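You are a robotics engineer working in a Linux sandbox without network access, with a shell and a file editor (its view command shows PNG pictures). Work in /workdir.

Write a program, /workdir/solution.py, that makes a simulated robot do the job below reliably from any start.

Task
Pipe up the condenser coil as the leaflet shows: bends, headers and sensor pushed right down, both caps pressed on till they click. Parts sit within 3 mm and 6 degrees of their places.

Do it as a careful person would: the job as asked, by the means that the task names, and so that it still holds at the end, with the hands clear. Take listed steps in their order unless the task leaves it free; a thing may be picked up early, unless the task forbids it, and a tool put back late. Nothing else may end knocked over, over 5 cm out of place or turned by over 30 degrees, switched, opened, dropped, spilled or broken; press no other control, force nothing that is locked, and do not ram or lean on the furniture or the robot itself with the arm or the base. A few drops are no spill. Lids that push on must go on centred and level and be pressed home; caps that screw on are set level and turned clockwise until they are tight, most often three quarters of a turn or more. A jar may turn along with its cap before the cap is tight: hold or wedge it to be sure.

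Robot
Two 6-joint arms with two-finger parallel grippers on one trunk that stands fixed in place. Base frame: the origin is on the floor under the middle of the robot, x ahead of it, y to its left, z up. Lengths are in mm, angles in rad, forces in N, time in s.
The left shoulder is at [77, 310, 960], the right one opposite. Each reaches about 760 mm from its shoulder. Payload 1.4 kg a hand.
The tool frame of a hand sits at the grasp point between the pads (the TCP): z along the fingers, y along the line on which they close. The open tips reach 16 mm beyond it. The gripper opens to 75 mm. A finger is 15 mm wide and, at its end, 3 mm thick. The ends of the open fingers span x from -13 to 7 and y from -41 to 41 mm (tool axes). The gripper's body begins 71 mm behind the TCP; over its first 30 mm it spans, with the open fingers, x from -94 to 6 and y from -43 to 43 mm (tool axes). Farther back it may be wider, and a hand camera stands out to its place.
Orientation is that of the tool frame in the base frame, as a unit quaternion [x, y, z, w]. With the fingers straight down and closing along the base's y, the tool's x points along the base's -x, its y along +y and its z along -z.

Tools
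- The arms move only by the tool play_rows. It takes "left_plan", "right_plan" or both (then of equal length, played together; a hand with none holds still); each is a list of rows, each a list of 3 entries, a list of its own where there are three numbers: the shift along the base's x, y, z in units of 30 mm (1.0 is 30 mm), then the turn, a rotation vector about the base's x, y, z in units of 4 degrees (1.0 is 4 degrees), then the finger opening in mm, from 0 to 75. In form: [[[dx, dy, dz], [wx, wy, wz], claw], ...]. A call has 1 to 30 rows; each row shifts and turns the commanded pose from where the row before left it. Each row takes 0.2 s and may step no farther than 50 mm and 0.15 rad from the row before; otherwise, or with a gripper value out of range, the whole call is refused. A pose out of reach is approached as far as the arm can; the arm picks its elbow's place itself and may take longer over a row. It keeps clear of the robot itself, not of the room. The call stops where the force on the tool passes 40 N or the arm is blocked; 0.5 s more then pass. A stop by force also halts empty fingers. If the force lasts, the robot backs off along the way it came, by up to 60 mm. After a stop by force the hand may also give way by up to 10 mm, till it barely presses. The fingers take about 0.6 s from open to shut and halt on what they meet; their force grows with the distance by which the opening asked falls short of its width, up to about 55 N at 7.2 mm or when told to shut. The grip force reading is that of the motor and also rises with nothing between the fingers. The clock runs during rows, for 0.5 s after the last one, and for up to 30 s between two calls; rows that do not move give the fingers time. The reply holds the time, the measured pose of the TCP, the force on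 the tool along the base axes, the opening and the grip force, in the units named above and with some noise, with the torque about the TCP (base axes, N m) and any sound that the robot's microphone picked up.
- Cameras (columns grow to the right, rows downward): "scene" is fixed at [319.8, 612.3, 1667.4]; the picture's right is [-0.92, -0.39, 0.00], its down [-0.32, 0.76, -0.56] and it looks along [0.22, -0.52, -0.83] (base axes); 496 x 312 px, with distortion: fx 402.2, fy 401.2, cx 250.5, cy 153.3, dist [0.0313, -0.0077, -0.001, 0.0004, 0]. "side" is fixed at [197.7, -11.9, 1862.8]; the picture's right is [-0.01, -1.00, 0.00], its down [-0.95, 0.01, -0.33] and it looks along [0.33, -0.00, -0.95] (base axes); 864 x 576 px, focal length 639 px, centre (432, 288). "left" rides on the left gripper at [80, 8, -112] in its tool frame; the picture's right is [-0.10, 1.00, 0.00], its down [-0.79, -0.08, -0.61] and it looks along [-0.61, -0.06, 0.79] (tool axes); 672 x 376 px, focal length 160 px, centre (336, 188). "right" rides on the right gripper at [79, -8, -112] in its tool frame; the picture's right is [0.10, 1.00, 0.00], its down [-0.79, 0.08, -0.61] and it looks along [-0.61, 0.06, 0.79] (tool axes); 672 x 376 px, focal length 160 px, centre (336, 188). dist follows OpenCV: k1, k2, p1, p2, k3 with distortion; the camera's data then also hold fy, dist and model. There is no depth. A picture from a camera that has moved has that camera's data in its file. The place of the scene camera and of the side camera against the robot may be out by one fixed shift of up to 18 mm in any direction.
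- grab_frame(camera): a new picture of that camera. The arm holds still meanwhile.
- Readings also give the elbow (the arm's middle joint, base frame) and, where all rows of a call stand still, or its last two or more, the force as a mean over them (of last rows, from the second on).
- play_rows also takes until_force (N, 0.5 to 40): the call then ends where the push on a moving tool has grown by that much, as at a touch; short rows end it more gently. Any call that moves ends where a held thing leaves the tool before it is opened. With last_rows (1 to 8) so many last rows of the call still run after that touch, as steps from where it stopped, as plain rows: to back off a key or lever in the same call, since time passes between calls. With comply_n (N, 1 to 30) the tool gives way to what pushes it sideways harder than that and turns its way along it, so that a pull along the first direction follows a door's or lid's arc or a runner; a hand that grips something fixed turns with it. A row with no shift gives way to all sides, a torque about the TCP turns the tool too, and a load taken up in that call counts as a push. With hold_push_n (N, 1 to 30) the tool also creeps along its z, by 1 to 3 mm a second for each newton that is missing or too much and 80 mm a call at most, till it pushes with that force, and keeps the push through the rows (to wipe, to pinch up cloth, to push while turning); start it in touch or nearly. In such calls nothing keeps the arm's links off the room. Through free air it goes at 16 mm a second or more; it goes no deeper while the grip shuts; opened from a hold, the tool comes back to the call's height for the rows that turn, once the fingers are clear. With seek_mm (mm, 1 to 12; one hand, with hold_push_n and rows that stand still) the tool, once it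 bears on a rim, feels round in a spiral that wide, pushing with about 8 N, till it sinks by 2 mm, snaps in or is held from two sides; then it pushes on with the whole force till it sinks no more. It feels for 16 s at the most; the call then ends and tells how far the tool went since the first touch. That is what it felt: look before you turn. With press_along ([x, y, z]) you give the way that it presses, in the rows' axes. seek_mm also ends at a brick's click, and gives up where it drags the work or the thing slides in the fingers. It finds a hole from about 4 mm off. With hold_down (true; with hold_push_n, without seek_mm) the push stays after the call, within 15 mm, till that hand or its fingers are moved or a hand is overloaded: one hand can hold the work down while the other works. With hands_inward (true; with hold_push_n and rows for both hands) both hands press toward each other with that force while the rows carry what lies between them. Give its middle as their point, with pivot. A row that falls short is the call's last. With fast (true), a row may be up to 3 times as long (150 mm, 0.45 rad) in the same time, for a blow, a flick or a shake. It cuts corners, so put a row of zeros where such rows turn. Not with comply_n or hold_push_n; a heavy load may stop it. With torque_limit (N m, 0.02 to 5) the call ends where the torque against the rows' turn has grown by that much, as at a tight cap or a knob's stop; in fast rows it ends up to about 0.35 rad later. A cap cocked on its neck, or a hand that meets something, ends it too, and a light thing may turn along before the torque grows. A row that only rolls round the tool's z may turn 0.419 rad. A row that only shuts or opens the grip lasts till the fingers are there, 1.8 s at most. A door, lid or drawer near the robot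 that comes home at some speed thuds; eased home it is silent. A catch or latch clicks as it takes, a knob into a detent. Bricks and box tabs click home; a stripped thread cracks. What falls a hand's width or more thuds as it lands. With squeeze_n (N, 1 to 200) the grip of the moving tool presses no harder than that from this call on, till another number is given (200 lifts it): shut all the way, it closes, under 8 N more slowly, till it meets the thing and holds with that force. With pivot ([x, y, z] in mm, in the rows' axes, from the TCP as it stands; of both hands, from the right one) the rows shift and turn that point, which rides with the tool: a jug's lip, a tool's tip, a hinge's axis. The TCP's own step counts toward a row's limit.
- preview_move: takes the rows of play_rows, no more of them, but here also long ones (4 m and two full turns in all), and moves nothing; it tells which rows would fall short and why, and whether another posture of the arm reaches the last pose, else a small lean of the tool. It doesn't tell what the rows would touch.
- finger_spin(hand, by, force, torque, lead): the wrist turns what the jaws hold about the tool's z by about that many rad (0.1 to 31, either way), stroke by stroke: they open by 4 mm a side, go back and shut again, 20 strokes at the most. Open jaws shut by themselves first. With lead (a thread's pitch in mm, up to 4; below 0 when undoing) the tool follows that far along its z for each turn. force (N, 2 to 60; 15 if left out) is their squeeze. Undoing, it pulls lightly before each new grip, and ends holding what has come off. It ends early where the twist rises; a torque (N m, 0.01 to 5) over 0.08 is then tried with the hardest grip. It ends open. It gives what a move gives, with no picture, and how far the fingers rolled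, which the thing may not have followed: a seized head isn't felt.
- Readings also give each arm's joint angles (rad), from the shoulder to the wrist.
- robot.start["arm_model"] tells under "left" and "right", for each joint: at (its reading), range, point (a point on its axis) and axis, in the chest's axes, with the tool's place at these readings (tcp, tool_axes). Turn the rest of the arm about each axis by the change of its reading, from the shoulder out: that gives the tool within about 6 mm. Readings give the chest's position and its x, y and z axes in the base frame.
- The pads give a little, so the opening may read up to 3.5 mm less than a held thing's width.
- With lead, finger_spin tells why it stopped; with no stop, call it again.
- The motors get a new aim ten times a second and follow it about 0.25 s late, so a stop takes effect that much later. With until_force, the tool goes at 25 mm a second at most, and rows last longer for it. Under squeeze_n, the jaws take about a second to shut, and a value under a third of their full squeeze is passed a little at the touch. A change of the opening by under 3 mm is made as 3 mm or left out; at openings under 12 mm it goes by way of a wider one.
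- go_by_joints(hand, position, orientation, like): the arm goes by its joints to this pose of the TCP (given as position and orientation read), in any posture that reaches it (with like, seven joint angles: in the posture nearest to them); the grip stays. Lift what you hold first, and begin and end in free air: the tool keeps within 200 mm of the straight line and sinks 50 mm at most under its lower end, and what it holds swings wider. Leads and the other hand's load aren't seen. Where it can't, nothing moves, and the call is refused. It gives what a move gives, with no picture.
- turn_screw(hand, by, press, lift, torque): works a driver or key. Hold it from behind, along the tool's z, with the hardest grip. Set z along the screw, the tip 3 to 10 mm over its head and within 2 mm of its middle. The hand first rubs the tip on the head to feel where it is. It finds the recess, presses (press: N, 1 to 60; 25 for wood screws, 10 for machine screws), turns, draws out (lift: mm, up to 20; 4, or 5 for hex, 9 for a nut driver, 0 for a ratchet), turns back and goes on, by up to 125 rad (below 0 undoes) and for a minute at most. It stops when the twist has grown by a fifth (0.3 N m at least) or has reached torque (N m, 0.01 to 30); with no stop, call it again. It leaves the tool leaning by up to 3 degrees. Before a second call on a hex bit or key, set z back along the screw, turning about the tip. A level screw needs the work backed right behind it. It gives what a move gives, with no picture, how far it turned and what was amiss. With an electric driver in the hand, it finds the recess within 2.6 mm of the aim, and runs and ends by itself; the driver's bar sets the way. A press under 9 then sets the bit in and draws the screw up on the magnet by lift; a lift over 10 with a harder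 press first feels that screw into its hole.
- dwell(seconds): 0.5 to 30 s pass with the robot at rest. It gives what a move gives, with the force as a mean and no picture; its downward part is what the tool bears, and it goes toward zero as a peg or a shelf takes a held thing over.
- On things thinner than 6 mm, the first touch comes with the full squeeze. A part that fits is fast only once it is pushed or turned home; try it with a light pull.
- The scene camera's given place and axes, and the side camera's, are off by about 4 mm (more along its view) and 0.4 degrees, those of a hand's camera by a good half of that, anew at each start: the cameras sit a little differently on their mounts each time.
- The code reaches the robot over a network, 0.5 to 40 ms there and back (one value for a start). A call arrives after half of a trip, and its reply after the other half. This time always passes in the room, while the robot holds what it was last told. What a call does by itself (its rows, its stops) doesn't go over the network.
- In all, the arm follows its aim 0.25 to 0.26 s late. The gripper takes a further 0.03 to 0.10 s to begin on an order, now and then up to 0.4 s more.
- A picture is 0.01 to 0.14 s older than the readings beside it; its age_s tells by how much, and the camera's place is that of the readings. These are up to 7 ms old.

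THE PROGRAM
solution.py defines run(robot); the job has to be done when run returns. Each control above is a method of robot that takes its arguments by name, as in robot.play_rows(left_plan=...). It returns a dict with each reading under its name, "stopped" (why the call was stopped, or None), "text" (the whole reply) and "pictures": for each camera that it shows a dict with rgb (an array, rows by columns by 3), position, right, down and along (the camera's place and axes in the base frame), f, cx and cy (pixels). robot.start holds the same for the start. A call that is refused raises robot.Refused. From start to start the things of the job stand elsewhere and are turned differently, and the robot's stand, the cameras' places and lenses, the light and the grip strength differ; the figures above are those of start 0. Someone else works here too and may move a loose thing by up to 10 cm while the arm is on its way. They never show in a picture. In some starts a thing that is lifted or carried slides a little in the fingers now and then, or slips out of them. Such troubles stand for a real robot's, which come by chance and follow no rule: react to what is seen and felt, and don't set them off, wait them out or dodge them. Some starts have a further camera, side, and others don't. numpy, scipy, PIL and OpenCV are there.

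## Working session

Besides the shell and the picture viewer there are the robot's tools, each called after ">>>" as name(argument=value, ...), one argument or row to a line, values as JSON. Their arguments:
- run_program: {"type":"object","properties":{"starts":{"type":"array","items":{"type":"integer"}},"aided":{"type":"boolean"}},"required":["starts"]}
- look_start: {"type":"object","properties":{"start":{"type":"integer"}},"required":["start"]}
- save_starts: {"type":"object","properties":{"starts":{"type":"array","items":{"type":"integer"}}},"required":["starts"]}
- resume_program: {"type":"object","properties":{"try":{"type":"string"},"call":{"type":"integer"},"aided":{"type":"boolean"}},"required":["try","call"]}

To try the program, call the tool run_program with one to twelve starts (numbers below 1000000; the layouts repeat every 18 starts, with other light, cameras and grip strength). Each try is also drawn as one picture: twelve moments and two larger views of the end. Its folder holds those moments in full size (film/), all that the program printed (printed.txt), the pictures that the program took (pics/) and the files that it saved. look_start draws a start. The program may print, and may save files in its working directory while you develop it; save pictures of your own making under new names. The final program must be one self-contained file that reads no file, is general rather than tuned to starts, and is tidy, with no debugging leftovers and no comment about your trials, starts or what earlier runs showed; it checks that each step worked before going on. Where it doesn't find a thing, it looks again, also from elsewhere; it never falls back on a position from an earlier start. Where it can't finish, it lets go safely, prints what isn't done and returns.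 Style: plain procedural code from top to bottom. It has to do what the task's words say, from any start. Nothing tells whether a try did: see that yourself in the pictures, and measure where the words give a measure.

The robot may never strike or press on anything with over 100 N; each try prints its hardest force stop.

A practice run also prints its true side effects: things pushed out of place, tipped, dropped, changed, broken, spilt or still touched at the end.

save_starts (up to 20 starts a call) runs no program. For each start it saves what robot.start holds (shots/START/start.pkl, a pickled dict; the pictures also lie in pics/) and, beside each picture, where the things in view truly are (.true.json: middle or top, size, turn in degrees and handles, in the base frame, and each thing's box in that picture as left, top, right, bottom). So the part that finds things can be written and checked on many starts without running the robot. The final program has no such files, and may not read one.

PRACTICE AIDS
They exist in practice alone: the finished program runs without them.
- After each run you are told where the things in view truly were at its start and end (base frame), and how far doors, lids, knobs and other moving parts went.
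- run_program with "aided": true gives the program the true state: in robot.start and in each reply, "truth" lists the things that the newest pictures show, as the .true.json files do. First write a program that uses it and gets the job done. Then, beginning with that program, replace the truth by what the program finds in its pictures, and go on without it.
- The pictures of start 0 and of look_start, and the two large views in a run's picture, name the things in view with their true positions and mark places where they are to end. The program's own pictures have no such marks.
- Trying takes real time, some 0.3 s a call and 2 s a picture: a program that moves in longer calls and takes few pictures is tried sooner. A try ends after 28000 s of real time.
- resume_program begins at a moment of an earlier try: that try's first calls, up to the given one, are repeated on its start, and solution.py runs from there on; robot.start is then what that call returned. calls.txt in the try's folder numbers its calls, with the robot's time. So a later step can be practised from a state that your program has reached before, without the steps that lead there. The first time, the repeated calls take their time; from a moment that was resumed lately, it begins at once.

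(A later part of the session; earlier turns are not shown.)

```bash
cd /workdir && cat p/f_survey.py p/i_rake.py
```

```text
# ---------------------------------------------------------------- finding the things

STEP = 4.0
NEAR, FAR = np.array([290, -560, TABLE + 4]), np.array([860, 600, 944])  # the corners of the space that is searched
COUNT = {'bend': 10}
TURNS = {'bend': (0, 180), 'inlet header': (0, 180), 'outlet header': (0, 180)}  # the other parts are round
UPRIGHT = {  # how high a part's foot may be, how it may be turned, and how much of its outline has to fit
    'bend': (3, range(0, 180, 10), 0.55),
    'inlet header': (5, range(0, 180, 3), 0.5),
    'outlet header': (5, range(0, 180, 3), 0.5),
    'red cap': (0, [0], 0.65),
    'blue cap': (0, [0], 0.65),
    'sensor': (0, [0], 0.6),
}


def survey_poses(hand, again):
    """Three views of the coil, which show how the arm errs, and three of the table; or other views of the table."""
    (x, y), s = S.coil[:2, 3], SIDE[hand]
    if again:
        return [pointing(350, y / 2 + s * 130, 960, -s * 10, 5), pointing(560, y + s * 250, 960, -s * 20, 30),
                pointing(640, y + s * 410, 930, -s * 20, 35), pointing(480, s * 450, 960, s * 10, 20)]
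    return [pointing(x - 110, y + s * 110, 960, -s * 20, 35), pointing(x - 60, y + s * 90, 950, -s * 15, 45, 80),
            pointing(x - 90, y + s * 60, 950, -s * 20, 45, -70), pointing(490, y / 2 + s * 110, 980, -s * 15, 26),
            pointing(600, y + s * 330, 950, 0, 40), pointing(420, y / 2 + s * 330, 1000, 0, 18)]


def fixed_views():
    """Pictures from the fixed cameras, each placed by how it sees the coil."""
    views = []
    for name in [name for name in ('scene', 'side') if name in S.robot.start['pictures']]:
        v = view(S.robot.grab_frame(camera=name)['pictures'][name])
        A = adjoint(inv(S.coil) @ v.T)
        start = spot_coil(v, S.coil[:3, 3], (18, 18, 0), [yaw_of(S.coil)])
        found = fit([v], COIL, start, A @ spread(6, 6, 8, 0.4, 0.4, 0.4) @ A.T, (2, 1.5, 1.5), standing(), S.coil)
        v.T = S.coil @ inv(found.T) @ v.T
        views.append(v)
    return views


def tour(again=False):
    views = []
    for hand in SIDE:
        use(hand)
        for T in survey_poses(hand, again):
            options = np.array([raised(hand, T, height) for height in (0, 20, 40, 60)])
            travel(hand, options[clearance(relief(), up(-15) @ options, gripper_points(75)).argmax()], 75)
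            views.append(look(hand))
            keep('s', views[-1])
    use(None)
    return views + fixed_views()


def close_views(hand, place, more=()):
    """Pictures of a place from three sides, as near and as unhindered as can be. more are further pieces to keep clear of."""
    views, maps, points = [], relief(), gripper_points(75)
    safe = [np.maximum(heights, grown(height_map(more, 0), gap)) for heights, gap in zip(maps, GAPS)]
    use(hand)
    for side in (-50, 0, 50):
        options = []
        for spot in ((60, 0, 10), (45, 0, 40), (35, 0, 75), (35, 0, 120)):
            poses = np.array([pointing(*place, bearing_of(hand, frame(p=place)) + side + b, tilt) @ frame(p=np.negative(spot))
                              for b in (-16, 0, 16) for tilt in (5, 20, 35, 50)])
            options += zip(fitness(hand, up(-12) @ poses, safe, points) + 50 * in_sight(maps, poses, spot) - spot[2] / 5, poses)
        merit, T = max(options, key=lambda option: option[0])
        if merit > NEVER / 2:
            travel(hand, T, 75)
            views.append(look(hand))
            keep('close', views[-1])
    return views


def colour_volume(views, colours, low, high, step=STEP):
    """For each small cell of a box, how far the views agree that it has each colour, where no known thing is in the way."""
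    x, y = np.meshgrid(np.arange(low[0], high[0], step), np.arange(low[1], high[1], step), indexing='ij')
    heights = np.arange(low[2], high[2], step)
    total = {c: np.zeros((len(heights),) + x.shape, np.float32) for c in colours}
    weight = np.full((len(heights),) + x.shape, 0.3, np.float32)
    for v in views:
        images, free = {c: likeness(v, c) for c in colours}, []
        for coil in (COIL + COIL_BODY, COIL):
            free.append((paint(v, moved(coil, S.coil) + standing(), np.eye(4), [], 1)[0] == 0).astype(np.float32))
            free[-1][[0, -1]] = free[-1][:, [0, -1]] = 0
        free = [cv2.erode(mask, np.ones((5, 5))) for mask in free]
        for k, z in enumerate(heights):
            C = carry(inv(v.T), np.dstack([x, y, np.full(x.shape, z)]))
            uv = pixels(v, C)
            trust = sample(free[int(z > MOUTH + PLATE)], uv) * (C[..., 2] > 20) / (1 + (C[..., 2] / v.f[0] / 2.5) ** 4)
            weight[k] += trust
            for c in colours:
                total[c][k] += trust * sample(images[c], uv)
    x, y = x - S.coil[0, 3], y - S.coil[1, 3]
    weight[:, (x > 115) & (y > -200) & (y < 250) | (x > 190) & (abs(y) < 300)] = np.inf  # the leaflet has these colours too
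    return SimpleNamespace(low=np.array(low), step=step, share={c: np.moveaxis(total[c] / weight, 0, 2) for c in colours})


def skeleton(shape):
    """Weighted, coloured points: along the middle of a shape, and beside it, where that colour should be lacking."""
    marks = []
    for colour, X in shape:
        a, b = X[:len(X) // 2].mean(0), X[len(X) // 2:].mean(0)
        count = int(round(np.linalg.norm(b - a) / 6))
        for t in (np.arange(count) + 0.5) / max(count, 1) if colour not in (GREY, BLACK) else ():
            middle, radius = a + (b - a) * t, np.linalg.norm(X[0] - a)
            marks += [[1, colour, *middle]]
            marks += [[-0.12, colour, *p] for p in ring(middle, radius + 9, (b - a) / np.linalg.norm(b - a), 6)]
    marks = np.array(marks)
    colours = set(marks[:, 1])
    for colour in colours:
        own = marks[:, 1] == colour
        marks[own, 0] /= (marks[own, 0] > 0).sum() * len(colours)
    return marks


def colours_of(kinds):
    return sorted({int(colour) for kind in kinds for colour in skeleton(SHAPES[kind])[:, 1]})


def upright_matches(volume, kind):
    """The places that suit a part standing on the table or in a holder, as (merit, pose)."""
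    (foot, yaws, _), marks, pad = UPRIGHT[kind], skeleton(SHAPES[kind]), 32
    padded = {c: np.pad(np.moveaxis(volume.share[c], 2, 0), ((0, 0), (pad, pad), (pad, pad))) for c in colours_of([kind])}
    nz, nx, ny = np.subtract(padded[marks[0, 1]].shape, (0, 2 * pad, 2 * pad))
    merits = np.zeros((len(yaws), nx, ny), np.float32)
    for merit, yaw in zip(merits, yaws):
        cells = np.round(carry(at(0, 0, TABLE + foot - NEAR[2], yaw), marks[:, 2:]) / STEP).astype(int)
        for (weight, colour), (i, j, k) in zip(marks[:, :2], cells):
            merit += weight * padded[colour][np.clip(k, 0, nz - 1), pad + i:pad + i + nx, pad + j:pad + j + ny]
    best, which = merits.max(0), merits.argmax(0)
    peaks = np.argwhere((best == cv2.dilate(best, np.ones((9, 9)))) & (best > 0.36))
    return [(best[i, j], at(NEAR[0] + i * STEP, NEAR[1] + j * STEP, TABLE + foot, yaws[which[i, j]])) for i, j in peaks]


def tumbled_matches(volume, kind):
    """The same for a part that lies any way round, best first: random poses through likely cells, bred by selection."""
    marks, colour, count = skeleton(SHAPES[kind]), colours_of([kind])[-1], 1200
    seeds = marks[(marks[:, 0] > 0) & (marks[:, 1] == colour), 2:]
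    soft = ndimage.uniform_filter(volume.share[colour], 3)
    peaks = np.argwhere((soft == ndimage.maximum_filter(soft, 7)) & (soft > 0.25))
    found = []
    for peak in sorted(peaks, key=lambda cell: -soft[tuple(cell)])[:10]:
        R = Rotation.from_quat(S.random.normal(size=(count, 4))).as_matrix()
        p = volume.low + peak * volume.step - np.einsum('nij,nj->ni', R, S.random.choice(seeds, count) - middle_of(kind))
        for size in (1, 1, 0.7, 0.5, 0.3, 0.2, 0.1, 0):
            cells = ((marks[:, 2:] - middle_of(kind)) @ R.transpose(0, 2, 1) + p[:, None] - volume.low) / volume.step
            merit = sum(marks[marks[:, 1] == c, 0] @ ndimage.map_coordinates(volume.share[c], cells[:, marks[:, 1] == c].T, order=1)
                        for c in colours_of([kind]))
            keep_on = np.repeat(np.argsort(-merit)[:40], count // 40)
            R = Rotation.from_rotvec(S.random.normal(0, 0.2 * size, (count, 3))).as_matrix() @ R[keep_on]
            p = S.random.normal(0, 3 * size, (count, 3)) + p[keep_on]
        found.append((merit.max(), frame(R[0], p[0] - R[0] @ middle_of(kind))))
    return sorted(found, key=lambda match: -match[0])


def middle_of(kind):
    return np.mean([X.mean(0) for colour, X in SHAPES[kind] if colour not in (GREY, BLACK)], 0)


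def find_fixtures(views):
    """The slate-coloured rack and holders, as rows of small boxes."""
    slate = (colour_volume(views, [SLATE], (*NEAR[:2], BLOCK), (*FAR[:2], BLOCK + 1)).share[SLATE][..., 0] > 0.4).astype(np.uint8)
    slate = cv2.morphologyEx(cv2.morphologyEx(slate, cv2.MORPH_CLOSE, np.ones((3, 3))), cv2.MORPH_OPEN, np.ones((3, 3)))
    count, label = cv2.connectedComponents(slate)
    boxes = []
    for k in range(1, count):
        (x, y), size, yaw = cv2.minAreaRect(np.argwhere(label == k).astype(np.float32) * STEP)
        if size[0] * size[1] > 900:
            xs, ys = (np.linspace(-side / 2, side / 2, int(side / 22) + 2) for side in size)
            tiles = [box(SLATE, (a, b, TABLE), (c, d, BLOCK))[0] for a, c in zip(xs, xs[1:]) for b, d in zip(ys, ys[1:])]
            boxes += moved(tiles, at(NEAR[0] + x, NEAR[1] + y, 0, yaw))
    return boxes


def missing(kind):
    return COUNT.get(kind, 1) - sum(part.kind == kind for part in S.parts)


def new_part(kind, T):
    S.parts.append(SimpleNamespace(kind=kind, shape=SHAPES[kind], T=T, seated=False, done=False))
    return S.parts[-1]


def forget(part):
    S.parts = [other for other in S.parts if other is not part]


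def near_hand(place):
    return 'left' if place[1] > 0 else 'right'


def nearest(views, place, count):
    """Of the views that show a place, those that show it largest."""
    def size(v):
        C = carry(inv(v.T), place)
        inside = C[2] > 0 and (abs(pixels(v, C) - v.c) < v.c - 20).all()
        return inside * v.f[0] / np.linalg.norm(C)

    return sorted(views, key=size, reverse=True)[:count]


def find_upright(views):
    """Find the loose parts that stand upright, the large ones first. Returns those that fit too poorly to be kept."""
    S.parts, doubtful = [part for part in S.parts if part.seated], []
    for kinds in (('inlet header', 'outlet header'), ('bend', 'red cap', 'blue cap', 'sensor')):
        kinds = list(filter(missing, kinds))
        volume = kinds and colour_volume(views, colours_of(kinds), NEAR, (*FAR[:2], 842))
        for kind in kinds:
            for merit, T in sorted(upright_matches(volume, kind), key=lambda match: -match[0]):
                if missing(kind) and all(apart(SHAPES[kind], T, part) > 10 for part in S.parts):
                    new_part(kind, T).merit = merit
    S.fixtures = find_fixtures(views)
    for part in [part for part in S.parts if not part.seated]:
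        f = fit(nearest(views, part.T[:3, 3], 8), part.shape, part.T, resting(part.T, 3, 2, 5), (2, 1.5, 1.5), scenery([part]))
        part.T, part.score = f.T, f.score
        if f.score < UPRIGHT[part.kind][2]:
            note('doubtful', part.kind, part.merit, f.score, f.T[:3, 3])
            forget(part)
            doubtful += [part] if f.score > 0.35 else []
    return doubtful


def levelled(kind, T):
    """The nearest pose in which a part stands or lies flat."""
    above = T[2, :3]
    flat = above * (abs(above) == abs(above).max() if kind in TURNS or abs(above[2]) > 0.7 else [1, 1, 0])
    return T @ frame(p=middle_of(kind)) @ twist(np.r_[0, 0, 0, np.cross(flat / np.linalg.norm(flat), above)]) @ frame(p=-middle_of(kind))


def fit_tumbled(views, kind, place):
    """The best fit of a part that lies any way round near a place, or None."""
    shape, others, reaches, closest = SHAPES[kind], scenery(), (5, 4, 3, 2, 1.5, 1.5), nearest(views, place, 3)
    span = 25 + max(np.linalg.norm(X - middle_of(kind), axis=1).max() for _, X in shape)
    volume = colour_volume(nearest(views, place, 7), colours_of([kind]), np.maximum(place - span, NEAR - 3), place + span, 3)
    starts = [T for _, T in tumbled_matches(volume, kind)[:4]]
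    if not starts:
        return None
    if kind in TURNS:
        starts += [levelled(kind, T) for T in starts]
    else:  # the colours of a short part do not tell which way it points
        turns = [np.eye(3), turn('x', np.pi)] + [turn('z', a) @ turn('x', np.pi / 2) for a in np.radians(range(0, 360, 30))]
        starts = [frame(R, carry(starts[0], middle_of(kind)) - R @ middle_of(kind)) for R in turns]
    best = max((fit(closest, shape, T, spread(4, 4, 4, 10, 10, 10), reaches, others) for T in starts), key=worth)
    T = levelled(kind, best.T)
    flat = fit(closest, shape, T, resting(T, 3, 3, 5), reaches, others)
    note('stray', kind, best.score, best.count, best.T[:3, 3], best.T[2, :3], 'flat', flat.score, flat.count)
    best = flat if 1.15 * worth(flat) > worth(best) else best
    for v in closest: keep('stray', v, Tp=best.T, kind=kind)
    best.T = up(max(TABLE - min(X[:, 2].min() for _, X in moved(shape, best.T)), 0)) @ best.T
    return best


def look_into(views, kind, T):
    """Look closely at where a part may lie, and keep it if it fits well. Returns it in a list if it fits poorly."""
    place = carry(T, middle_of(kind))
    views += close_views(near_hand(place), place, moved(SHAPES[kind], up(10) @ T))
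    f = fit_tumbled(views, kind, place)
    if f and f.score > 0.5 and f.count > 40 and all(apart(SHAPES[kind], f.T, other) > 7 for other in S.parts):
        part = new_part(kind, f.T)
        if f.score < 0.62:
            forget(part)
            return [part]
    return []


def find_stray(views, kind):
    """Look into the places where a missing part may lie, until it is found. Returns the doubtful finds."""
    seen, doubtful = [], []
    for merit, T in tumbled_matches(colour_volume(views, colours_of([kind]), NEAR, FAR), kind):
        place = carry(T, middle_of(kind))
        if missing(kind) and merit > 0.25 and len(seen) < 2 + missing(kind) and all(np.linalg.norm(place - p) > 25 for p in seen):
            note('maybe', kind, merit, place)
            seen.append(place)
            doubtful += look_into(views, kind, T)
    return doubtful


def apart(shape, T, part):
    """The least distance between the middle lines of a shape and of a part."""
    a, b = (carry(pose, marks[marks[:, 0] > 0, 2:]) for pose, marks in ((T, skeleton(shape)), (part.T, skeleton(part.shape))))
    return np.linalg.norm(a[:, None] - b, axis=2).min()


def resting(T, sideways, height, yaw):
    """The doubt, in its own axes, about the pose of something that rests on a level surface."""
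    A = adjoint(frame(T[:3, :3].T))
    return A @ spread(sideways, sideways, height, 0.4, 0.4, yaw) @ A.T


def survey():
    """Find all loose parts afresh; any that are missing are sought from elsewhere and in any pose."""
    views = tour()
    doubtful = find_upright(views)
    if any(map(missing, SHAPES)):
        views += tour(again=True)
        doubtful = find_upright(views)
    note('survey', [(kind, missing(kind)) for kind in SHAPES if missing(kind)], *['%s %.2f %.2f' % (p.kind[:3], p.merit, p.score) for p in S.parts if not p.seated])
    for kind in filter(missing, ('inlet header', 'outlet header', 'bend', 'red cap', 'blue cap', 'sensor')):
        doubtful = find_stray(views, kind) + doubtful
    for part in doubtful:
        if missing(part.kind) and all(apart(part.shape, part.T, other) > 10 for other in S.parts):
            S.parts.append(part)


# ---------------------------------------------------------------- fetching a cap that is out of reach

STROKE, BEHIND = 24, 25  # how far one stroke draws the cap, and how far behind the cap's middle the leg comes down


def within_reach(cap, T, maps, enough):
    """Whether a cap at T can be taken with some reach and room to spare."""
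    hand = near_hand(cap.T[:3, 3])
    poses = at(*T[:3, 3], bearing_of(hand, T)) @ np.array([g.T for g in pinches(range(-45, 46, 15), range(26, 58, 4), 5, 0)])
    return fitness(hand, poses, maps, gripper_points(22 + CLEAR)).max() >= enough


def rake_poses(spot, bearing):
    """Header poses that dip one leg to the table at a spot, with the rest of the header nearer to the robot."""
    return np.array([at(*spot[:2], TABLE + 5.5, bearing + yaw) @ frame(turn('y', np.radians(dip))) @ at(-2 * PITCH, 0, 0, flip)
                     for yaw in range(-50, 51, 10) for dip in (8, 14) for flip in (0, 180)])


def rake_wish(header, cap):
    """For each hand, how well each grasp of the header suits raking the cap with it."""
    hand, grasps = near_hand(cap.T[:3, 3]), np.array([g.T for g in GRASPS[header.kind]])
    bearing = bearing_of(hand, cap.T)
    spot = carry(at(*cap.T[:3, 3], bearing), (BEHIND, 0, 0))
    merit = np.max([reach_merit(hand, T @ grasps, (0, 30)) for T in rake_poses(spot, bearing)], 0)
    in_view = abs(carry_all(grasps, LENS)[:, 1]) > 50
    by_stub = carry_all(grasps, PAD)[:, 2] > 70
    return {side: np.where(by_stub & (side == hand), merit + 25 * in_view, NEVER) for side in SIDE}


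def carry_all(poses, point):
    return poses[:, :3, :3] @ point + poses[:, :3, 3]


def plan_stroke(hand, cap):
    """The header's first pose, relative to the cap's place, and the pull that takes the cap towards a handy spot."""
    maps, with_cap, points, options = relief([cap]), relief(), hand_points(hand), []
    bearing, rim = bearing_of(hand, cap.T), np.vstack([ring((0, 0, 10), r, n=12) for r in (5, 11)])
    for angle in range(-75, 76, 15):
        way = turn('z', np.radians(bearing + angle))[:, 0]
        for length in range(10, 130, 6):
            goal = frame(p=cap.T[:3, 3] - way * length)
            room = clearance(maps, goal[None], rim)[0]
            if room < 2:
                break
            if within_reach(cap, goal, maps, 42):
                pull = -way * (min(length, STROKE) + BEHIND - 16)
                starts = rake_poses(cap.T[:3, 3] + way * BEHIND, bearing)
                merit = np.min([fitness(hand, frame(p=pull * t) @ holding(hand, starts), maps, points) for t in (0, 0.5, 1)], 0)
                merit -= 0.1 * abs(np.arange(len(starts)) // 4 - 5) * 10
                start = frame(p=-cap.T[:3, 3] * [1, 1, 0]) @ starts[merit.argmax()]
                options.append((merit.max() - 0.3 * length + room, start, pull))
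                break
    best = max(options, key=lambda option: option[0], default=(NEVER,))
    return best[1:] if best[0] > NEVER / 2 else None


def far_cap(header):
    """The cap that belongs on this header, if it stands out of reach."""
    for cap in S.parts:
        if cap.kind == CAPS.get(header.kind) and not cap.seated and not within_reach(cap, cap.T, relief([header, cap]), 35):
            return cap
    return None


def follow(hand, cap):
    """Find the cap again near where it is expected. Tells whether it was seen; it must be if it is in plain view."""
    v = glance(hand)
    f = search(v, cap.shape, cap.T, resting(cap.T, 8, 1.5, 1), (16, 16, 0), others=scenery([cap]) + held_shape(hand, v.T))
    keep('rake', v, Tp=f.T, kind=cap.kind); note('follow', f.score, f.count, f.T[:3, 3], (f.T - cap.T)[:3, 3])
    if f.points > 60 and f.score < 0.3:
        raise Trouble('the cap is not where it was')
    if f.score > 0.5 and f.count > 15:
        cap.T = f.T
    return cap.T is f.T


def rake(hand, cap):
    """Draw a far cap nearer, stroke by stroke, with a leg of the held header."""
    for _ in range(8):
        stroke = None if within_reach(cap, cap.T, relief([cap]), 37) else plan_stroke(hand, cap)
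        if stroke is None:
            return
        start, pull = stroke
        note('stroke', cap.T[:2, 3], pull, yaw_of(start))
        travel(hand, raised(hand, holding(hand, at(*cap.T[:2, 3], 0) @ start), 50))
        see_held(hand)
        for height, within in ((30, 3), (22, 1.5)):
            follow(hand, cap)
            settle(hand, holding(hand, at(*cap.T[:2, 3], height) @ start), foot(hand), within)
        T, way = holding(hand, at(*cap.T[:2, 3], 0) @ start), pull / np.linalg.norm(pull)
        glide(hand, T)
        note('down', miss(hand, T, foot(hand)))
        glide(hand, frame(p=pull) @ T, 2)
        note('pulled', miss(hand, frame(p=pull) @ T, foot(hand)))
        glide(hand, frame(p=pull - 8 * way + [0, 0, 30]) @ T)
        cap.T = frame(p=pull - (BEHIND - 16) * way) @ cap.T
        if not follow(hand, cap):
            travel(hand, raised(hand, tool_pose(hand), 90))
            follow(hand, cap)
```

```bash
cd /workdir && cat p/h_work.py; cat p/x_dev.py p/x8.py
```

```text
# ---------------------------------------------------------------- taking a part and seating it

def part_pose(hand):
    return tool_pose(hand) @ camera_mount(hand) @ S.arms[hand].held.grip


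def foot(hand):
    """The foot of the held part, in the tool's axes."""
    return (camera_mount(hand) @ S.arms[hand].held.grip)[:3, 3]


def holding(hand, T):
    """The tool pose that puts the held part at T."""
    return T @ inv(camera_mount(hand) @ S.arms[hand].held.grip)


def refit(v, part, f):
    """In place of a poor fit, a clearly better one that allows for a part that leans or lies some way off."""
    if f.score > 0.65:
        return f
    loose, others = spread(6, 6, 4, 3, 3, 3), scenery([part])
    wide = max(search(v, part.shape, f.T, loose, (12, 12, 6), others=others),
               fit([v], part.shape, f.T, loose, (12, 10, 8, 6, 4, 3, 2, 1.5, 1.5), others), key=worth)
    note('refit', f.score, f.count, wide.score, wide.count, deg(untwist(inv(f.T) @ wide.T)))
    return wide if wide.score > 0.65 and worth(wide) > 1.5 * worth(f) else f


def close_in(hand, part, f, g, goal, within):
    """Bring the open fingers to where goal puts them for that grasp, and fit the part again from there."""
    shake = adjoint(g.T) @ spread(0.7, 1.3, 0.7, 0.15, 0.15, 0.15) @ adjoint(g.T).T
    part.T = f.T
    settle(hand, goal, PAD, within, height=within + 0.5)
    v = glance(hand)
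    f = refit(v, part, fit([v], part.shape, f.T, f.cov + shake, (4, 3, 2, 1.5, 1.5), scenery([part])))
    keep('pre', v, Tp=f.T, kind=part.kind); note('found', f.score, f.count, deg(untwist(inv(part.T) @ f.T)))
    if f.points > 40 and f.score < 0.28:
        raise Trouble('the part is not where it was')
    return f


def pick(option):
    """Look at the part from three heights on the way down to it, and grip it; a little deeper if the grip is poor.

    Returns False if the part turns out to lean otherwise than was thought, so that another grasp has to be chosen.
    """
    hand, part, g = option.hand, option.part, option.grasp
    use(hand)
    travel(hand, raised(hand, part.T @ g.T, 60), g.opening)
    v = glance(hand)
    f = refit(v, part, search(v, part.shape, part.T, resting(part.T, 8, 2, 1), (14, 14, 0), others=scenery([part])))
    keep('pre', v, Tp=f.T, kind=part.kind); note('found', f.score, f.count, deg(untwist(inv(part.T) @ f.T)))
    if f.score < 0.45 or np.linalg.norm(carry(f.T - part.T, middle_of(part.kind))) > 14:
        raise Trouble('the part is not where it was')
    if lean_of(inv(part.T) @ f.T) > 9:
        part.T = f.T
        return False
    f = close_in(hand, part, f, g, raised(hand, f.T @ g.T, 25), 3)
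    for deeper, slack in ((0, 1.85), (1.3, 2.1), (1.3, 3)):
        for _ in range(3):
            f = close_in(hand, part, f, g, up(-g.dip) @ f.T @ g.T @ up(deeper), 1.6)
            aside = carry(inv(tool_pose(hand)) @ up(-g.dip) @ f.T @ g.T @ up(deeper), PAD) - PAD
            note('aside', aside)
            if np.linalg.norm(aside * [1, 0.6, 1]) < 2:
                break
        part.grip = part.gripped = inv(tool_pose(hand) @ frame(p=(0, aside[1], 0)) @ camera_mount(hand)) @ f.T
        width = set_fingers(hand, 0)
        note('grip', width, g.width)
        if -slack < width - g.width < 1.5:
            S.arms[hand].held, part.T, part.seated, part.done = part, None, False, False
            return True
        set_fingers(hand, g.opening)
    raise Trouble('the grip missed')


def lift(hand, height):
    """Lift the held part by that height, however much its weight bends the arm."""
    S.arms[hand].settled = 0
    settle(hand, raised(hand, tool_pose(hand), height), PAD, 15, 3, 10)
    check_hold(hand)


def see_held(hand, needed=True):
    """Correct the arm's place and the grip on the held part from a picture, also where it has slid or swung in the fingers."""
    check_hold(hand)
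    part, v, others = S.arms[hand].held, look(hand), scenery()
    T, pads = v.T @ part.gripped, tool_pose(hand) @ frame(p=PAD)
    A = adjoint(inv(T) @ pads)
    firm, loose, far = spread(1, 1, 1, 2, 2, 2), A @ spread(2.5, 1, 2.5, 5, 6, 5) @ A.T, (6, 4, 3, 2, 1.5, 1.5)
    if part.kind in CAPS:  # a header swings easily in the fingers, and shows it well
        f = fit([v], part.shape, v.T @ part.grip, loose, far, others, T)
    else:
        f = fit([v], part.shape, v.T @ part.grip, firm, others=others, expected=T)
    keep('held', v, Tp=f.T, kind=part.kind, gripped=T); note('held', v.anchored, untwist(S.arms[hand].drift)[:3], f.score, f.count, deg(untwist(inv(T) @ f.T)), S.reading[hand + '_width'])
    slid = [(up(-drop) @ T, T) for drop in (-4, 0, 4, 8, 12)]
    swung = [(pads @ frame(turn('y', np.radians(a))) @ inv(pads) @ T,) * 2 for a in range(-75, 76, 15)]
    for guesses, doubt, poor, gain in ((slid, firm, 0.72, 1.25), (slid, loose, 0.55, 1.4), (swung, loose, 0.45, 1.4)):
        if f.score < poor:
            doubt = doubt + resting(T, 0, 6, 0)
            other = max((fit([v], part.shape, start, doubt, far, others, expected) for start, expected in guesses), key=worth)
            if other.score > 0.6 and worth(other) > max(gain * worth(f), 15):
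                f, part.gripped = other, inv(v.T) @ other.T
            keep('slid', v, Tp=other.T, kind=part.kind); note('slid', other.score, other.count, f is other, (other.T - T)[:3, 3], deg(untwist(inv(T) @ other.T))[3:])
    if f.score > 0.3:
        part.grip = inv(v.T) @ f.T
    elif needed:
        raise Trouble('the part is not seen in the hand')


def best_way(hand, seat):
    """The pose in which the held part, as it is gripped, goes best into its seat."""
    targets, maps, width = np.array(seatings(S.arms[hand].held.kind, seat)), relief(), S.reading[hand + '_width']
    merit = fitness(hand, up(6) @ holding(hand, targets), maps, gripper_points(width + 4))
    if merit.max() < NEVER / 2:
        raise Trouble('the grip does not suit the seat')
    merit += np.maximum(fitness(hand, holding(hand, targets), maps, gripper_points(width + CLEAR)), -50)
    return targets[np.argmax(merit - [2 * ASKEW * lean_of(T) for T in targets])]


def nearest_way(hand, seat):
    """The way round in which the held part is in its seat."""
    return min(ways_round(S.arms[hand].held.kind, seat), key=lambda T: np.linalg.norm(T - part_pose(hand)))


def give(hand, T):
    """How far the foot of a part held at T moves for each newton that pushes it up."""
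    q, point = joints_for(hand, holding(hand, T)), foot(hand)
    pushed = q + torques(hand, q, [0, 0, 0.01], point) / STIFFNESS
    return 100 * (carry(forward(hand, pushed), point) - carry(forward(hand, q), point))


def proud(hand, target):
    """How high the held part is above its seat."""
    check_hold(hand)
    return (part_pose(hand) - target)[2, 3]


def half_span(kind):
    """How far a part's legs are from its middle."""
    return 2 * PITCH if kind in CAPS else PITCH / 2 * (kind == 'bend')


def astray(kind, T, target):
    """How far beside its place the worse leg of a part is."""
    legs = [[s * half_span(kind), 0, 0] for s in (1, -1)]
    return np.linalg.norm((carry(T, legs) - carry(target, legs))[:, :2], axis=1).max()


def line_up(hand, T):
    """Bring the held part to T in free air, by eye."""
    kind = S.arms[hand].held.kind
    settle(hand, holding(hand, up(9) @ T), foot(hand), 3, height=6)
    for count in range(5):
        see_held(hand)
        note('hover', (part_pose(hand) - T)[:3, 3], np.degrees(part_pose(hand)[:2, 2]), astray(kind, part_pose(hand), T))
        if count and astray(kind, part_pose(hand), T) < 1.4 + half_span(kind) / 100:
            break
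        settle(hand, holding(hand, T), foot(hand), 1.1, 3)


def wiggle(hand, T):
    """Press the held part lightly towards T while circling and twisting it, until it gets there.

    A bend is hardly moved sideways, as it would tip over in the fingers.
    """
    kind, width, t = S.arms[hand].held.kind, S.reading[hand + '_width'], np.linspace(0, np.pi, 24)
    radius, twisting = (1.2, 4) if kind == 'bend' else (3, 1.8 * (kind in CAPS))
    for size, phase in ((0.7, 0), (1, 2), (1.3, 4)):
        way = []
        for swell, a, b in zip(size * np.sin(t), 4 * t + phase, 4 * t):
            shift = at(radius * swell * np.cos(a), radius * swell * np.sin(a), 0, twisting * swell * np.sin(b))
            q = joints_for(hand, holding(hand, T @ shift))
            way.append(q + torques(hand, q, [0, 0, -1.3], foot(hand)) / STIFFNESS)
        stopped = play(hand, steps(hand, commanded(hand), way[0], 4) + trembling(way, 1.4, 1.4) + way[-1:])
        note('wiggle', (part_pose(hand) - T)[:3, 3], S.reading[hand + '_width'])
        if stopped or proud(hand, T) < 0 or S.reading[hand + '_width'] < width - 0.8:
            break


def away(hand, T):
    """The level direction from the hand's camera to a part held at T, along which it is judged least well."""
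    sight = (T - holding(hand, T) @ camera_mount(hand))[:3, 3] * [1, 1, 0]
    return sight / np.linalg.norm(sight)


def hemmed_in(hand):
    """Whether the held part is stopped both ways when it is nudged to and fro, as it is inside a tube but not beside it."""
    T = part_pose(hand)
    for way in (-away(hand, T), away(hand, T)):
        glide(hand, holding(hand, frame(p=8 * way) @ T), 2)
        note('nudged', (part_pose(hand) - T)[:3, 3] @ way, (part_pose(hand) - T)[:3, 3])
        if (part_pose(hand) - T)[:3, 3] @ way > 5:
            return False
    glide(hand, holding(hand, T), 2)
    return True


def insert(hand, target, depth, beyond):
    """Lower the held part into its seat, aiming that far beyond it. Tells whether it is seen to have gone in."""
    skid = give(hand, target) / give(hand, target)[2] * [1, 1, 0]  # on a rim, for each mm that the hand goes on down
    aim = frame(p=beyond * away(hand, target) - 3 * skid) @ target
    note('aim', (aim - target)[:2, 3])
    line_up(hand, up(depth + 7) @ aim)
    for height in (depth - 7, max(depth - 14, -2)):
        glide(hand, holding(hand, up(height) @ aim), 1.5)
        note('sunk', (part_pose(hand) - target)[:3, 3], np.degrees(part_pose(hand)[:2, 2]))
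    if proud(hand, target) > depth - 6:
        wiggle(hand, up(depth - 6) @ target)
        note('wiggled', (part_pose(hand) - target)[:3, 3], np.degrees(part_pose(hand)[:2, 2]))
    if not -6 < proud(hand, target) < depth - 5:
        return False
    glide(hand, holding(hand, up(max(proud(hand, target) - 5, -2)) @ target), 1.5)
    see_held(hand)
    note('centred', (part_pose(hand) - target)[:3, 3], np.degrees(part_pose(hand)[:2, 2]), astray(S.arms[hand].held.kind, part_pose(hand), target))
    return astray(S.arms[hand].held.kind, part_pose(hand), target) < 4.5 and -6 < proud(hand, target) < depth - 5


def push_down(hand, target):
    """Take the held part right down in its seat and hold it straight there."""
    for force in (0, 4, 0):
        if proud(hand, target) < 4 and lean_of(inv(target) @ part_pose(hand)) < 2:
            break
        if force and proud(hand, target) >= 4:
            glide(hand, holding(hand, target), 3, force, foot(hand))
        glide(hand, holding(hand, up(-2) @ target), 2)
        see_held(hand)
        note('pushed', (part_pose(hand) - target)[:3, 3], np.degrees(part_pose(hand)[:2, 2]))


def thrust(hand, target, forces):
    """Lean on the held part as hard as the wrist allows, then give it short thrusts until it is heard to click.

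    This ends at once where the part turns out not to rest on anything.
    """
    T, point = holding(hand, up(proud(hand, target)) @ target), foot(hand)
    rest = joints_for(hand, T)
    yields = torques(hand, rest, [0, 0, -1], point) / STIFFNESS
    steady = min(7, 0.11 / abs(yields[3:]).max())
    base = rest + yields * steady
    stopped = glide(hand, T, 8, steady, point)
    for force in forces:
        if stopped or clicked() or proud(hand, target) < -7:
            break
        way = steps(hand, base, rest + yields * force, 140, 0.4)
        stopped = play(hand, steps(hand, commanded(hand), base, 10)) or play(hand, way + way[-2::-1] + [base], fast=True)
        note('thrust', force, (part_pose(hand) - target)[:3, 3], S.heard)
    glide(hand, holding(hand, up(np.clip(proud(hand, target), -1, 4)) @ target), 8)


def clicked():
    return any('snap' in sound or 'click' in sound for sound in S.heard)


def release(hand, T):
    """Let go of the held part, which is expected at T, and lift the hand clear."""
    arm = S.arms[hand]
    part, arm.held = arm.held, None
    part.T = T
    set_fingers(hand, min(S.reading[hand + '_width'] + CLEAR, 75))
    glide(hand, raised(hand, tool_pose(hand), 30))
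    return part


def resting_place(hand, handy):
    """Where to leave the held part: at one of the handy poses, else upright, else lying so that it can be raised."""
    kind, maps, options = S.arms[hand].held.kind, relief(), []
    points = gripper_points(min(S.reading[hand + '_width'] + CLEAR, 75))
    room = cv2.distanceTransform((maps[0] <= TABLE).astype(np.uint8), cv2.DIST_L2, 3) * CELL
    groups = [(bonus, free_spots(kind, stance)) for bonus, stance in stances(kind, holding(hand, np.eye(4)))]
    for bonus, spots in groups + [(200, np.array(handy))] * bool(handy):
        i, j = ((spots[:, :2, 3] - CORNER) / CELL).astype(int).T
        merit = bonus + fitness(hand, up(0 if bonus else 5) @ holding(hand, spots), maps, points) + np.minimum(room[i, j], 80) / 4
        if not bonus:
            raising = [pointing(*carry(T, HOLDS[kind][0][0]) + [0, 0, 8], np.degrees(np.arctan2(*-T[1::-1, 2])), 35, 180) for T in spots]
            merit += np.maximum(fitness(hand, np.reshape(raising, (-1, 4, 4)), maps, points), -30) - 50
        options += zip(merit - np.linalg.norm(spots[:, :2, 3] - [430, 250 * SIDE[hand]], axis=1) / 50, spots)
    merit, T = max(options, key=lambda option: option[0], default=(NEVER, None))
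    note('rest', merit, T[:3, 3] if options else 0, lean_of(T) if options else 0)
    if merit < NEVER / 2:
        raise Trouble('there is no place to leave the part')
    return T


def stand(hand, handy=()):
    """Leave the held part on the table."""
    see_held(hand, False)
    T, part = resting_place(hand, handy), S.arms[hand].held
    travel(hand, raised(hand, holding(hand, T), 45))
    see_held(hand, False)
    settle(hand, holding(hand, up(12) @ T), foot(hand), 3)
    see_held(hand, False)
    middle = carry(camera_mount(hand) @ part.grip, middle_of(part.kind))
    glide(hand, holding(hand, T), 1.5, min(10 / give(hand, T)[2], 3.5), middle)
    note('stood', (part_pose(hand) - T)[:3, 3], np.degrees(part_pose(hand)[:2, 2]))
    rest = levelled(part.kind, part_pose(hand))
    release(hand, up((T - rest)[2, 3]) @ rest)
    if lean_of(rest) > 9:  # a part that is laid down turns or rolls as it is let go
        forget(part)
        look_into([], part.kind, rest)
        if missing(part.kind):
            raise Trouble('the part is not seen where it was left')


def measure(views, part, target):
    """The best fit of a part that should be in its seat, from the nearest pictures together and from each alone."""
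    near = sorted((v for v in views if v.anchored), key=lambda v: np.linalg.norm((v.T - target)[:3, 3]))[:3] or views[:1]
    others, doubt = scenery([part]), spread(0.8, 0.8, 5, 4, 4, 1.5)
    for group in [near] * (len(near) > 1) + [[v] for v in near]:
        f = fit(group, part.shape, target, doubt, (5, 4, 3, 2, 1.5, 1.5), others)
        keep('free', group[0], Tp=f.T, kind=part.kind); note('seen', part.kind, len(group), group[0].anchored, f.score, f.count, (f.T - target)[:3, 3], np.degrees(f.T[:2, 2]))
        if f.score > 0.55 and f.count > 25:
            return f.T
    return None


def judge(views, job):
    """Measure a job's part. Tells whether it is right down and upright, or None if the pictures do not show that.

    A cap that has clicked is one piece with its header, so that is measured in its place.
    """
    base = job.on or job
    T = measure(views, base.part, base.seat)
    if T is None:
        return None
    good = abs(T - base.seat)[2, 3] < 2.5 and lean_of(T) < (3 if base.kind in CAPS else 8)
    base.part.T = base.seat if good else T
    job.part.T, job.part.done = base.part.T @ inv(base.seat) @ job.seat, good
    job.entered = astray(base.kind, T, base.seat) < 3.5 and (T - base.seat)[2, 3] < base.depth - 5
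    base.part.done = base.part.done and job.entered
    return good


def put(hand, job):
    """Bring the held part over its seat and put it in; a cap until it clicks."""
    S.heard = []
    for beyond in (0, 2, -2, 3.5, -3.5):
        target = best_way(hand, job.seat)
        travel(hand, raised(hand, holding(hand, target), job.depth + 35))
        see_held(hand)
        if insert(hand, target, job.depth, beyond) and (job.kind != 'sensor' or hemmed_in(hand)):
            push_down(hand, target)
            if job.forces:
                thrust(hand, target, job.forces)
            if clicked() or not job.on:
                return
        lift(hand, job.depth + 15 - proud(hand, target))
    raise Trouble('the part does not go home')


def check_seat(hand, job):
    """Judge a job's part from close by, and forget it if it is not seen in its seat."""
    if judge(close_views(hand, (job.on or job).seat[:3, 3] + [0, 0, 30]), job) is None:
        forget(job.part)
        job.part = None


def leave(hand, job):
    """Let go of a part in its seat and check it, from several sides if need be."""
    job.seat = nearest_way(hand, job.seat)
    job.part = release(hand, job.seat)
    job.part.seated = True
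    if not judge([look(hand)], job):
        check_seat(hand, job)
        if not job.part:
            raise Trouble('the part is not seen in its seat')


import pickle, time
np.set_printoptions(precision=2, suppress=True, linewidth=200)
LOG=[]
def deg(v): return np.r_[v[:3],np.degrees(v[3:])]
def keep(tag,v,**k):
    LOG.append(dict(tag=tag,T=v.T,rgb=cv2.imencode('.jpg',v.rgb.astype(np.uint8)[...,::-1],[1,97,cv2.IMWRITE_JPEG_SAMPLING_FACTOR,cv2.IMWRITE_JPEG_SAMPLING_FACTOR_444])[1],f=v.f,c=v.c,dist=v.dist,blind=v.blind,coil=S.coil,parts=[(p.kind,p.T) for p in S.parts],time=S.reading['time'],truth=getattr(S,'truth',None),models={h:a.model for h,a in S.arms.items()},fixtures=S.fixtures,**k))
def dump(): pickle.dump(LOG,open('log.pkl','wb'))
def truth(name,near=None):
    t=[a for a in S.truth if name in a['name']]
    if near is not None: t=[min(t,key=lambda a:np.linalg.norm(np.array(a['centre'])-near))]
    return t
import builtins
def print(*a,**k):
    with open('notes.txt','a') as f: builtins.print(*a,**k,file=f)
    if 'x_quiet' not in globals() or not str(a[0]).startswith((' ','PLAN')): builtins.print(*a,**k)
def note(*a): print('   ',*[round(float(x),2) if isinstance(x,(float,np.floating)) else x for x in a])
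def say_plan(o):
    T=o.part.T@o.grasp.T; U=[t@o.grasp.T for t in o.targets] or [T]; pts=gripper_points(o.grasp.opening); k=(fitness(o.hand,np.array(U),relief([o.part]),pts)-(np.array([ASKEW*lean_of(t) for t in o.targets]) if o.targets else 0)).argmax(); U=U[k]
    print('PLAN %.0fs'%S.reading['time'],'' if getattr(o,'direct',1) else 'VIA',o.part.kind,o.hand,round(o.merit),o.part.T[:3,3].round(),'lean',round(lean_of(o.part.T)),'tilt',round((180-lean_of(T))*np.sign(-T[2,0])),'cant',round(np.degrees(np.arcsin(T[2,1]))),o.grasp.width,o.grasp.opening,'margin',margin(o.hand,np.array([T,U])).round(),'gap',clearance(relief(taking=[o.part]),np.array([T,U]),pts),'sight %.1f'%in_sight(relief(taking=[o.part]),T[None],PAD)[0],'ASKEW %.0f'%lean_of(o.targets[k]) if o.targets and lean_of(o.targets[k])>1 else '')
x_quiet=1
real_run=run
def run(robot):
    try:
        grab=robot.grab_frame
        class Wrap:
            def __getattr__(self,n): return getattr(robot,n)
            def grab_frame(self,**k):
                r=grab(**k); S.truth=r.get('truth'); return r
        real_run(Wrap())
    finally:
        dump(); print('time',S.reading['time'])
```

```bash
cd /workdir && grep -n "" runs/045_start291/notes.txt | sed -n 415,470p | cut -c1-220
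```

```text
415:    held True [0.17 0.04 0.21] 0.78 78 [ 0.05  0.79 -0.14 -0.72  0.46 -0.03] 14.4
416:    hover [1.53 1.23 7.33] [-0.11 -0.2 ] 1.96
417:    settle [-1.09 -0.48 -0.59]
418:    settle [-0.61 -0.23  0.75]
419:    held True [ 0.49 -0.01  0.09] 0.79 79 [ 0.    0.62 -0.05 -0.83  0.42 -0.01] 14.4
420:    hover [-0.1  -0.51  0.58] [0.03 0.12] 0.52
421:    sunk [-1.75 -1.29 18.35] [-0.11  0.  ]
422:    sunk [-1.12 -1.25 10.36] [-0.27  0.06]
423:    held True [ 0.12 -0.16  0.05] 0.72 77 [ 0.06  0.61 -0.22 -0.81  0.5  -0.02] 14.4
424:    slid 0.72 76 False [-0.22  0.57 -0.23] [-0.84  0.56 -0.02]
425:    centred [-0.73 -0.69  4.62] [ 0.31 -0.07] 1.01
426:    nudged 1.68 [-0.36 -2.31  5.35]
427:    nudged 0.24 [-0.46  0.99 -3.17]
428:    held True [ 0.17 -0.34 -0.02] 0.7 68 [-0.06  0.52 -0.32 -0.84 -0.07 -0.01] 14.7
429:    slid 0.72 70 False [-0.28  0.45 -0.38] [-0.87  0.01 -0.02]
430:    pushed [-0.15 -0.62  0.69] [-0.48 -0.49]
431:    thrust 12 [-1.83 -1.88 -1.55] []
432:    seen sensor 1 True 0.9 123 [-0.27  0.04  1.09] [-0.57 -0.63]
433:    seen bend 3 True 0.98 374 [0.01 0.07 1.03] [0.38 0.81]
434:    seen bend 3 True 0.95 192 [ 0.13 -0.1   0.87] [0.56 0.71]
435:    seen bend 3 True 0.89 244 [0.1  0.15 1.27] [-0.55 -0.21]
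436:    seen bend 3 True 0.89 82 [-0.07  0.03  2.8 ] [-2.43 -0.07]
437:    seen bend 3 True 0.79 292 [ 0.15 -0.12  0.93] [-0.36 -0.06]
438:    seen bend 3 True 0.81 266 [-0.36 -0.08  1.31] [-0.97  1.47]
439:    seen bend 3 True 0.95 442 [ 0.16 -0.13  0.68] [0.5  0.47]
440:    seen bend 3 True 0.94 177 [ 0.17 -0.17  1.08] [-0.8  -0.03]
441:    seen bend 3 True 0.93 159 [-0.24 -0.04  1.1 ] [-0.94 -0.59]
442:    seen bend 3 True 0.89 199 [-0.27 -0.37  0.51] [-0.65  0.05]
443:    seen inlet header 3 True 0.89 1188 [-0.27  0.42  0.85] [-0.2  -0.09]
444:    seen outlet header 3 True 0.81 960 [ 0.04 -0.02  0.46] [ 0.04 -0.08]
445:    seen sensor 3 True 0.86 268 [-0.21 -0.13  0.84] [0.74 0.6 ]
446:bend: the part is out of reach 1423.3 []
447:    survey [('bend', 1)]
448:    maybe bend 0.55 [643.37 -99.74 880.42]
449:    stray bend 0.74 93 [ 646.08 -102.21  840.31] [-0.06  0.04  1.  ] flat 0.7 83
450:bend: the part is out of reach 1551.7 []
451:    survey [('bend', 1)]
452:    maybe bend 0.57 [644.26 -98.4  877.42]
453:    stray bend 0.71 91 [ 646.85 -102.65  840.17] [ 0.08 -0.06  1.  ] flat 0.71 86
454:bend: the part is out of reach 1683.5 []
455:not done: step 4 (bend)
456:time 1699.1
```

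```bash
cd /workdir && grep -n "PLAN\|^[a-z]" runs/045_start296/notes.txt | cut -c1-200; cat t46.py; cat t54.py
```

```text
2:PLAN 64s  bend left 77 [509. 159. 746.] lean 0 tilt 52 cant 0 50.8 66.8 margin [17. 25.] gap [4. 2.] sight 1.0 
28:PLAN 148s  bend right 90 [ 485. -218.  747.] lean 0 tilt 57 cant 0 50.8 66.8 margin [12. 25.] gap [4. 4.] sight 1.0 
69:PLAN 274s  bend left 78 [506. 117. 747.] lean 0 tilt 48 cant 0 50.8 66.8 margin [20. 32.] gap [4. 2.] sight 1.0 
100:PLAN 360s  bend right 96 [ 488. -176.  747.] lean 0 tilt 48 cant 0 50.8 66.8 margin [21. 28.] gap [4. 4.] sight 1.0 
124:PLAN 436s  bend left 93 [503.  75. 746.] lean 0 tilt 38 cant 0 50.8 66.8 margin [32. 26.] gap [4. 4.] sight 1.0 
166:PLAN 530s  bend right 95 [ 490. -134.  747.] lean 0 tilt 44 cant 0 50.8 66.8 margin [27. 30.] gap [4. 4.] sight 1.0 
191:PLAN 601s  bend left 92 [501.  33. 746.] lean 0 tilt 42 cant 0 12.7 28.7 margin [50. 30.] gap [6. 6.] sight 1.0 
224:PLAN 679s  bend right 89 [493. -92. 747.] lean 0 tilt 60 cant 0 12.7 28.7 margin [34. 20.] gap [6. 6.] sight 1.0 
250:PLAN 756s  bend left 89 [498.  -9. 747.] lean 0 tilt 51 cant 0 12.7 28.7 margin [42. 28.] gap [6. 6.] sight 1.0 
275:PLAN 826s  bend right 93 [495. -51. 747.] lean 0 tilt 45 cant 0 12.7 28.7 margin [41. 26.] gap [6. 6.] sight 1.0 
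315:PLAN 925s  inlet header left 82 [782. 328. 746.] lean 0 tilt 72 cant 0 15.8 31.8 margin [ 9. 23.] gap [ 2. 12.] sight 1.0 
320:inlet header: a pose is out of reach 942.9 []
322:PLAN 1008s  inlet header left 80 [783. 329. 746.] lean 0 tilt 72 cant 0 15.8 31.8 margin [10. 23.] gap [ 2. 12.] sight 1.0 
327:inlet header: a pose is out of reach 1029.1 []
329:PLAN 1094s  inlet header left 80 [783. 329. 746.] lean 0 tilt 72 cant 0 15.8 31.8 margin [10. 23.] gap [ 2. 12.] sight 1.0 
334:inlet header: a pose is out of reach 1114.9 []
336:PLAN 1180s  inlet header left 78 [783. 329. 746.] lean 0 tilt 72 cant 0 15.8 31.8 margin [10. 23.] gap [ 2. 12.] sight 1.0 
341:inlet header: the arm is held up 1207.5 []
343:PLAN 1273s  inlet header left 143 [771. 329. 745.] lean 0 tilt 72 cant 0 15.8 31.8 margin [26. 13.] gap [ 4. 12.] sight 1.0 
345:inlet header: the arm is held up 1296.3 []
347:PLAN 1362s  inlet header left 75 [771. 329. 746.] lean 0 tilt 72 cant 0 15.8 31.8 margin [26. 14.] gap [ 2. 12.] sight 1.0 
384:inlet header: the part is not seen in its seat 1474.1 []
390:inlet header: the part is out of reach 1583.4 []
392:right_positi
400:PLAN 1752s  outlet header right 108 [ 686. -225.  745.] lean 0 tilt 52 cant 0 12.7 28.7 margin [30. 35.] gap [ 6. 12.] sight 1.0 
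427:PLAN 1846s  blue cap right 122 [ 720. -347.  740.] lean 0 tilt 48 cant 0 18 34 margin [52. 32.] gap [4. 8.] sight 1.0 
460:PLAN 1941s  sensor right 122 [ 576. -291.  740.] lean 0 tilt 49 cant 0 15.7 41.7 margin [60. 38.] gap [12.  0.] sight 1.0 
509:not done: step 11 (inlet header), step 13 (red cap)
510:time 2117.2
from lg import *
ims=[];names=[]
for a in sys.argv[1:]:
    d,t0,t1,tags=a.split(':'); 
    for e in [e for e in load(d) if float(t0)<=e['time']<=float(t1) and e['tag'] in tags.split(',')][:6]:
        ims.append(partview(e,e['kind'],260 if 'header' in e['kind'] else 140,(300,240),False)); names.append('%s %s %.0f'%(d[-3:],e['tag'],e['time']))
mont(ims,6,'v/a.png',names)
from t15 import *
from lg import load
import builtins
print=builtins.print
def state(d,t,layout):
    scene(layout,False); S.reading['time']=t
    L=load(d); e=[e for e in L if e['time']<=t][-1]; nxt=[e for e in L if e['time']>t][0]
    S.coil=e['coil']; S.parts=[]
    for k,T in nxt['parts']:
        if T is not None:
            p=new_part(k,T); p.seated=p.done=T[2,3]>820
    S.fixtures=find_fixtures([x['v'] for x in L if x['tag']=='s' and x['time']<=t][-12:])
    return list_jobs()
def show():
    maps=relief(); im=np.clip((maps[0]-735)*1.5,0,255).astype(np.uint8); cv2.imwrite('v/a.png',cv2.resize(im[100:380,100:650][::-1,::-1],None,fx=2,fy=2,interpolation=0))
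if __name__=='__main__':
    jobs=state('034_start237',2188,3); show()
    j=jobs[12]; cap=[p for p in S.parts if p.kind=='red cap']; print(cap[0].T[:3,3],S.coil[:3,3])
    o=choose(cap,j); print(o and (o.hand,o.merit,o.direct))
    G=GRASPS['red cap']
    for hand in SIDE:
        a=ratings(hand,'red cap',G,[cap[0].T],relief(taking=cap))[0]; b=ratings(hand,'red cap',G,ways_round('red cap',j.seat),relief(cap),taking=False).max(0)
        tilts=np.array([round(180-lean_of(g.T)) for g in G])
        print(hand,[(t,round(a[tilts==t].max()),round(b[tilts==t].max())) for t in sorted(set(tilts))])
    for least in (20,0,-30,-60,-100): print(least,len(handy_spots('red cap',j.seat,least)))
```

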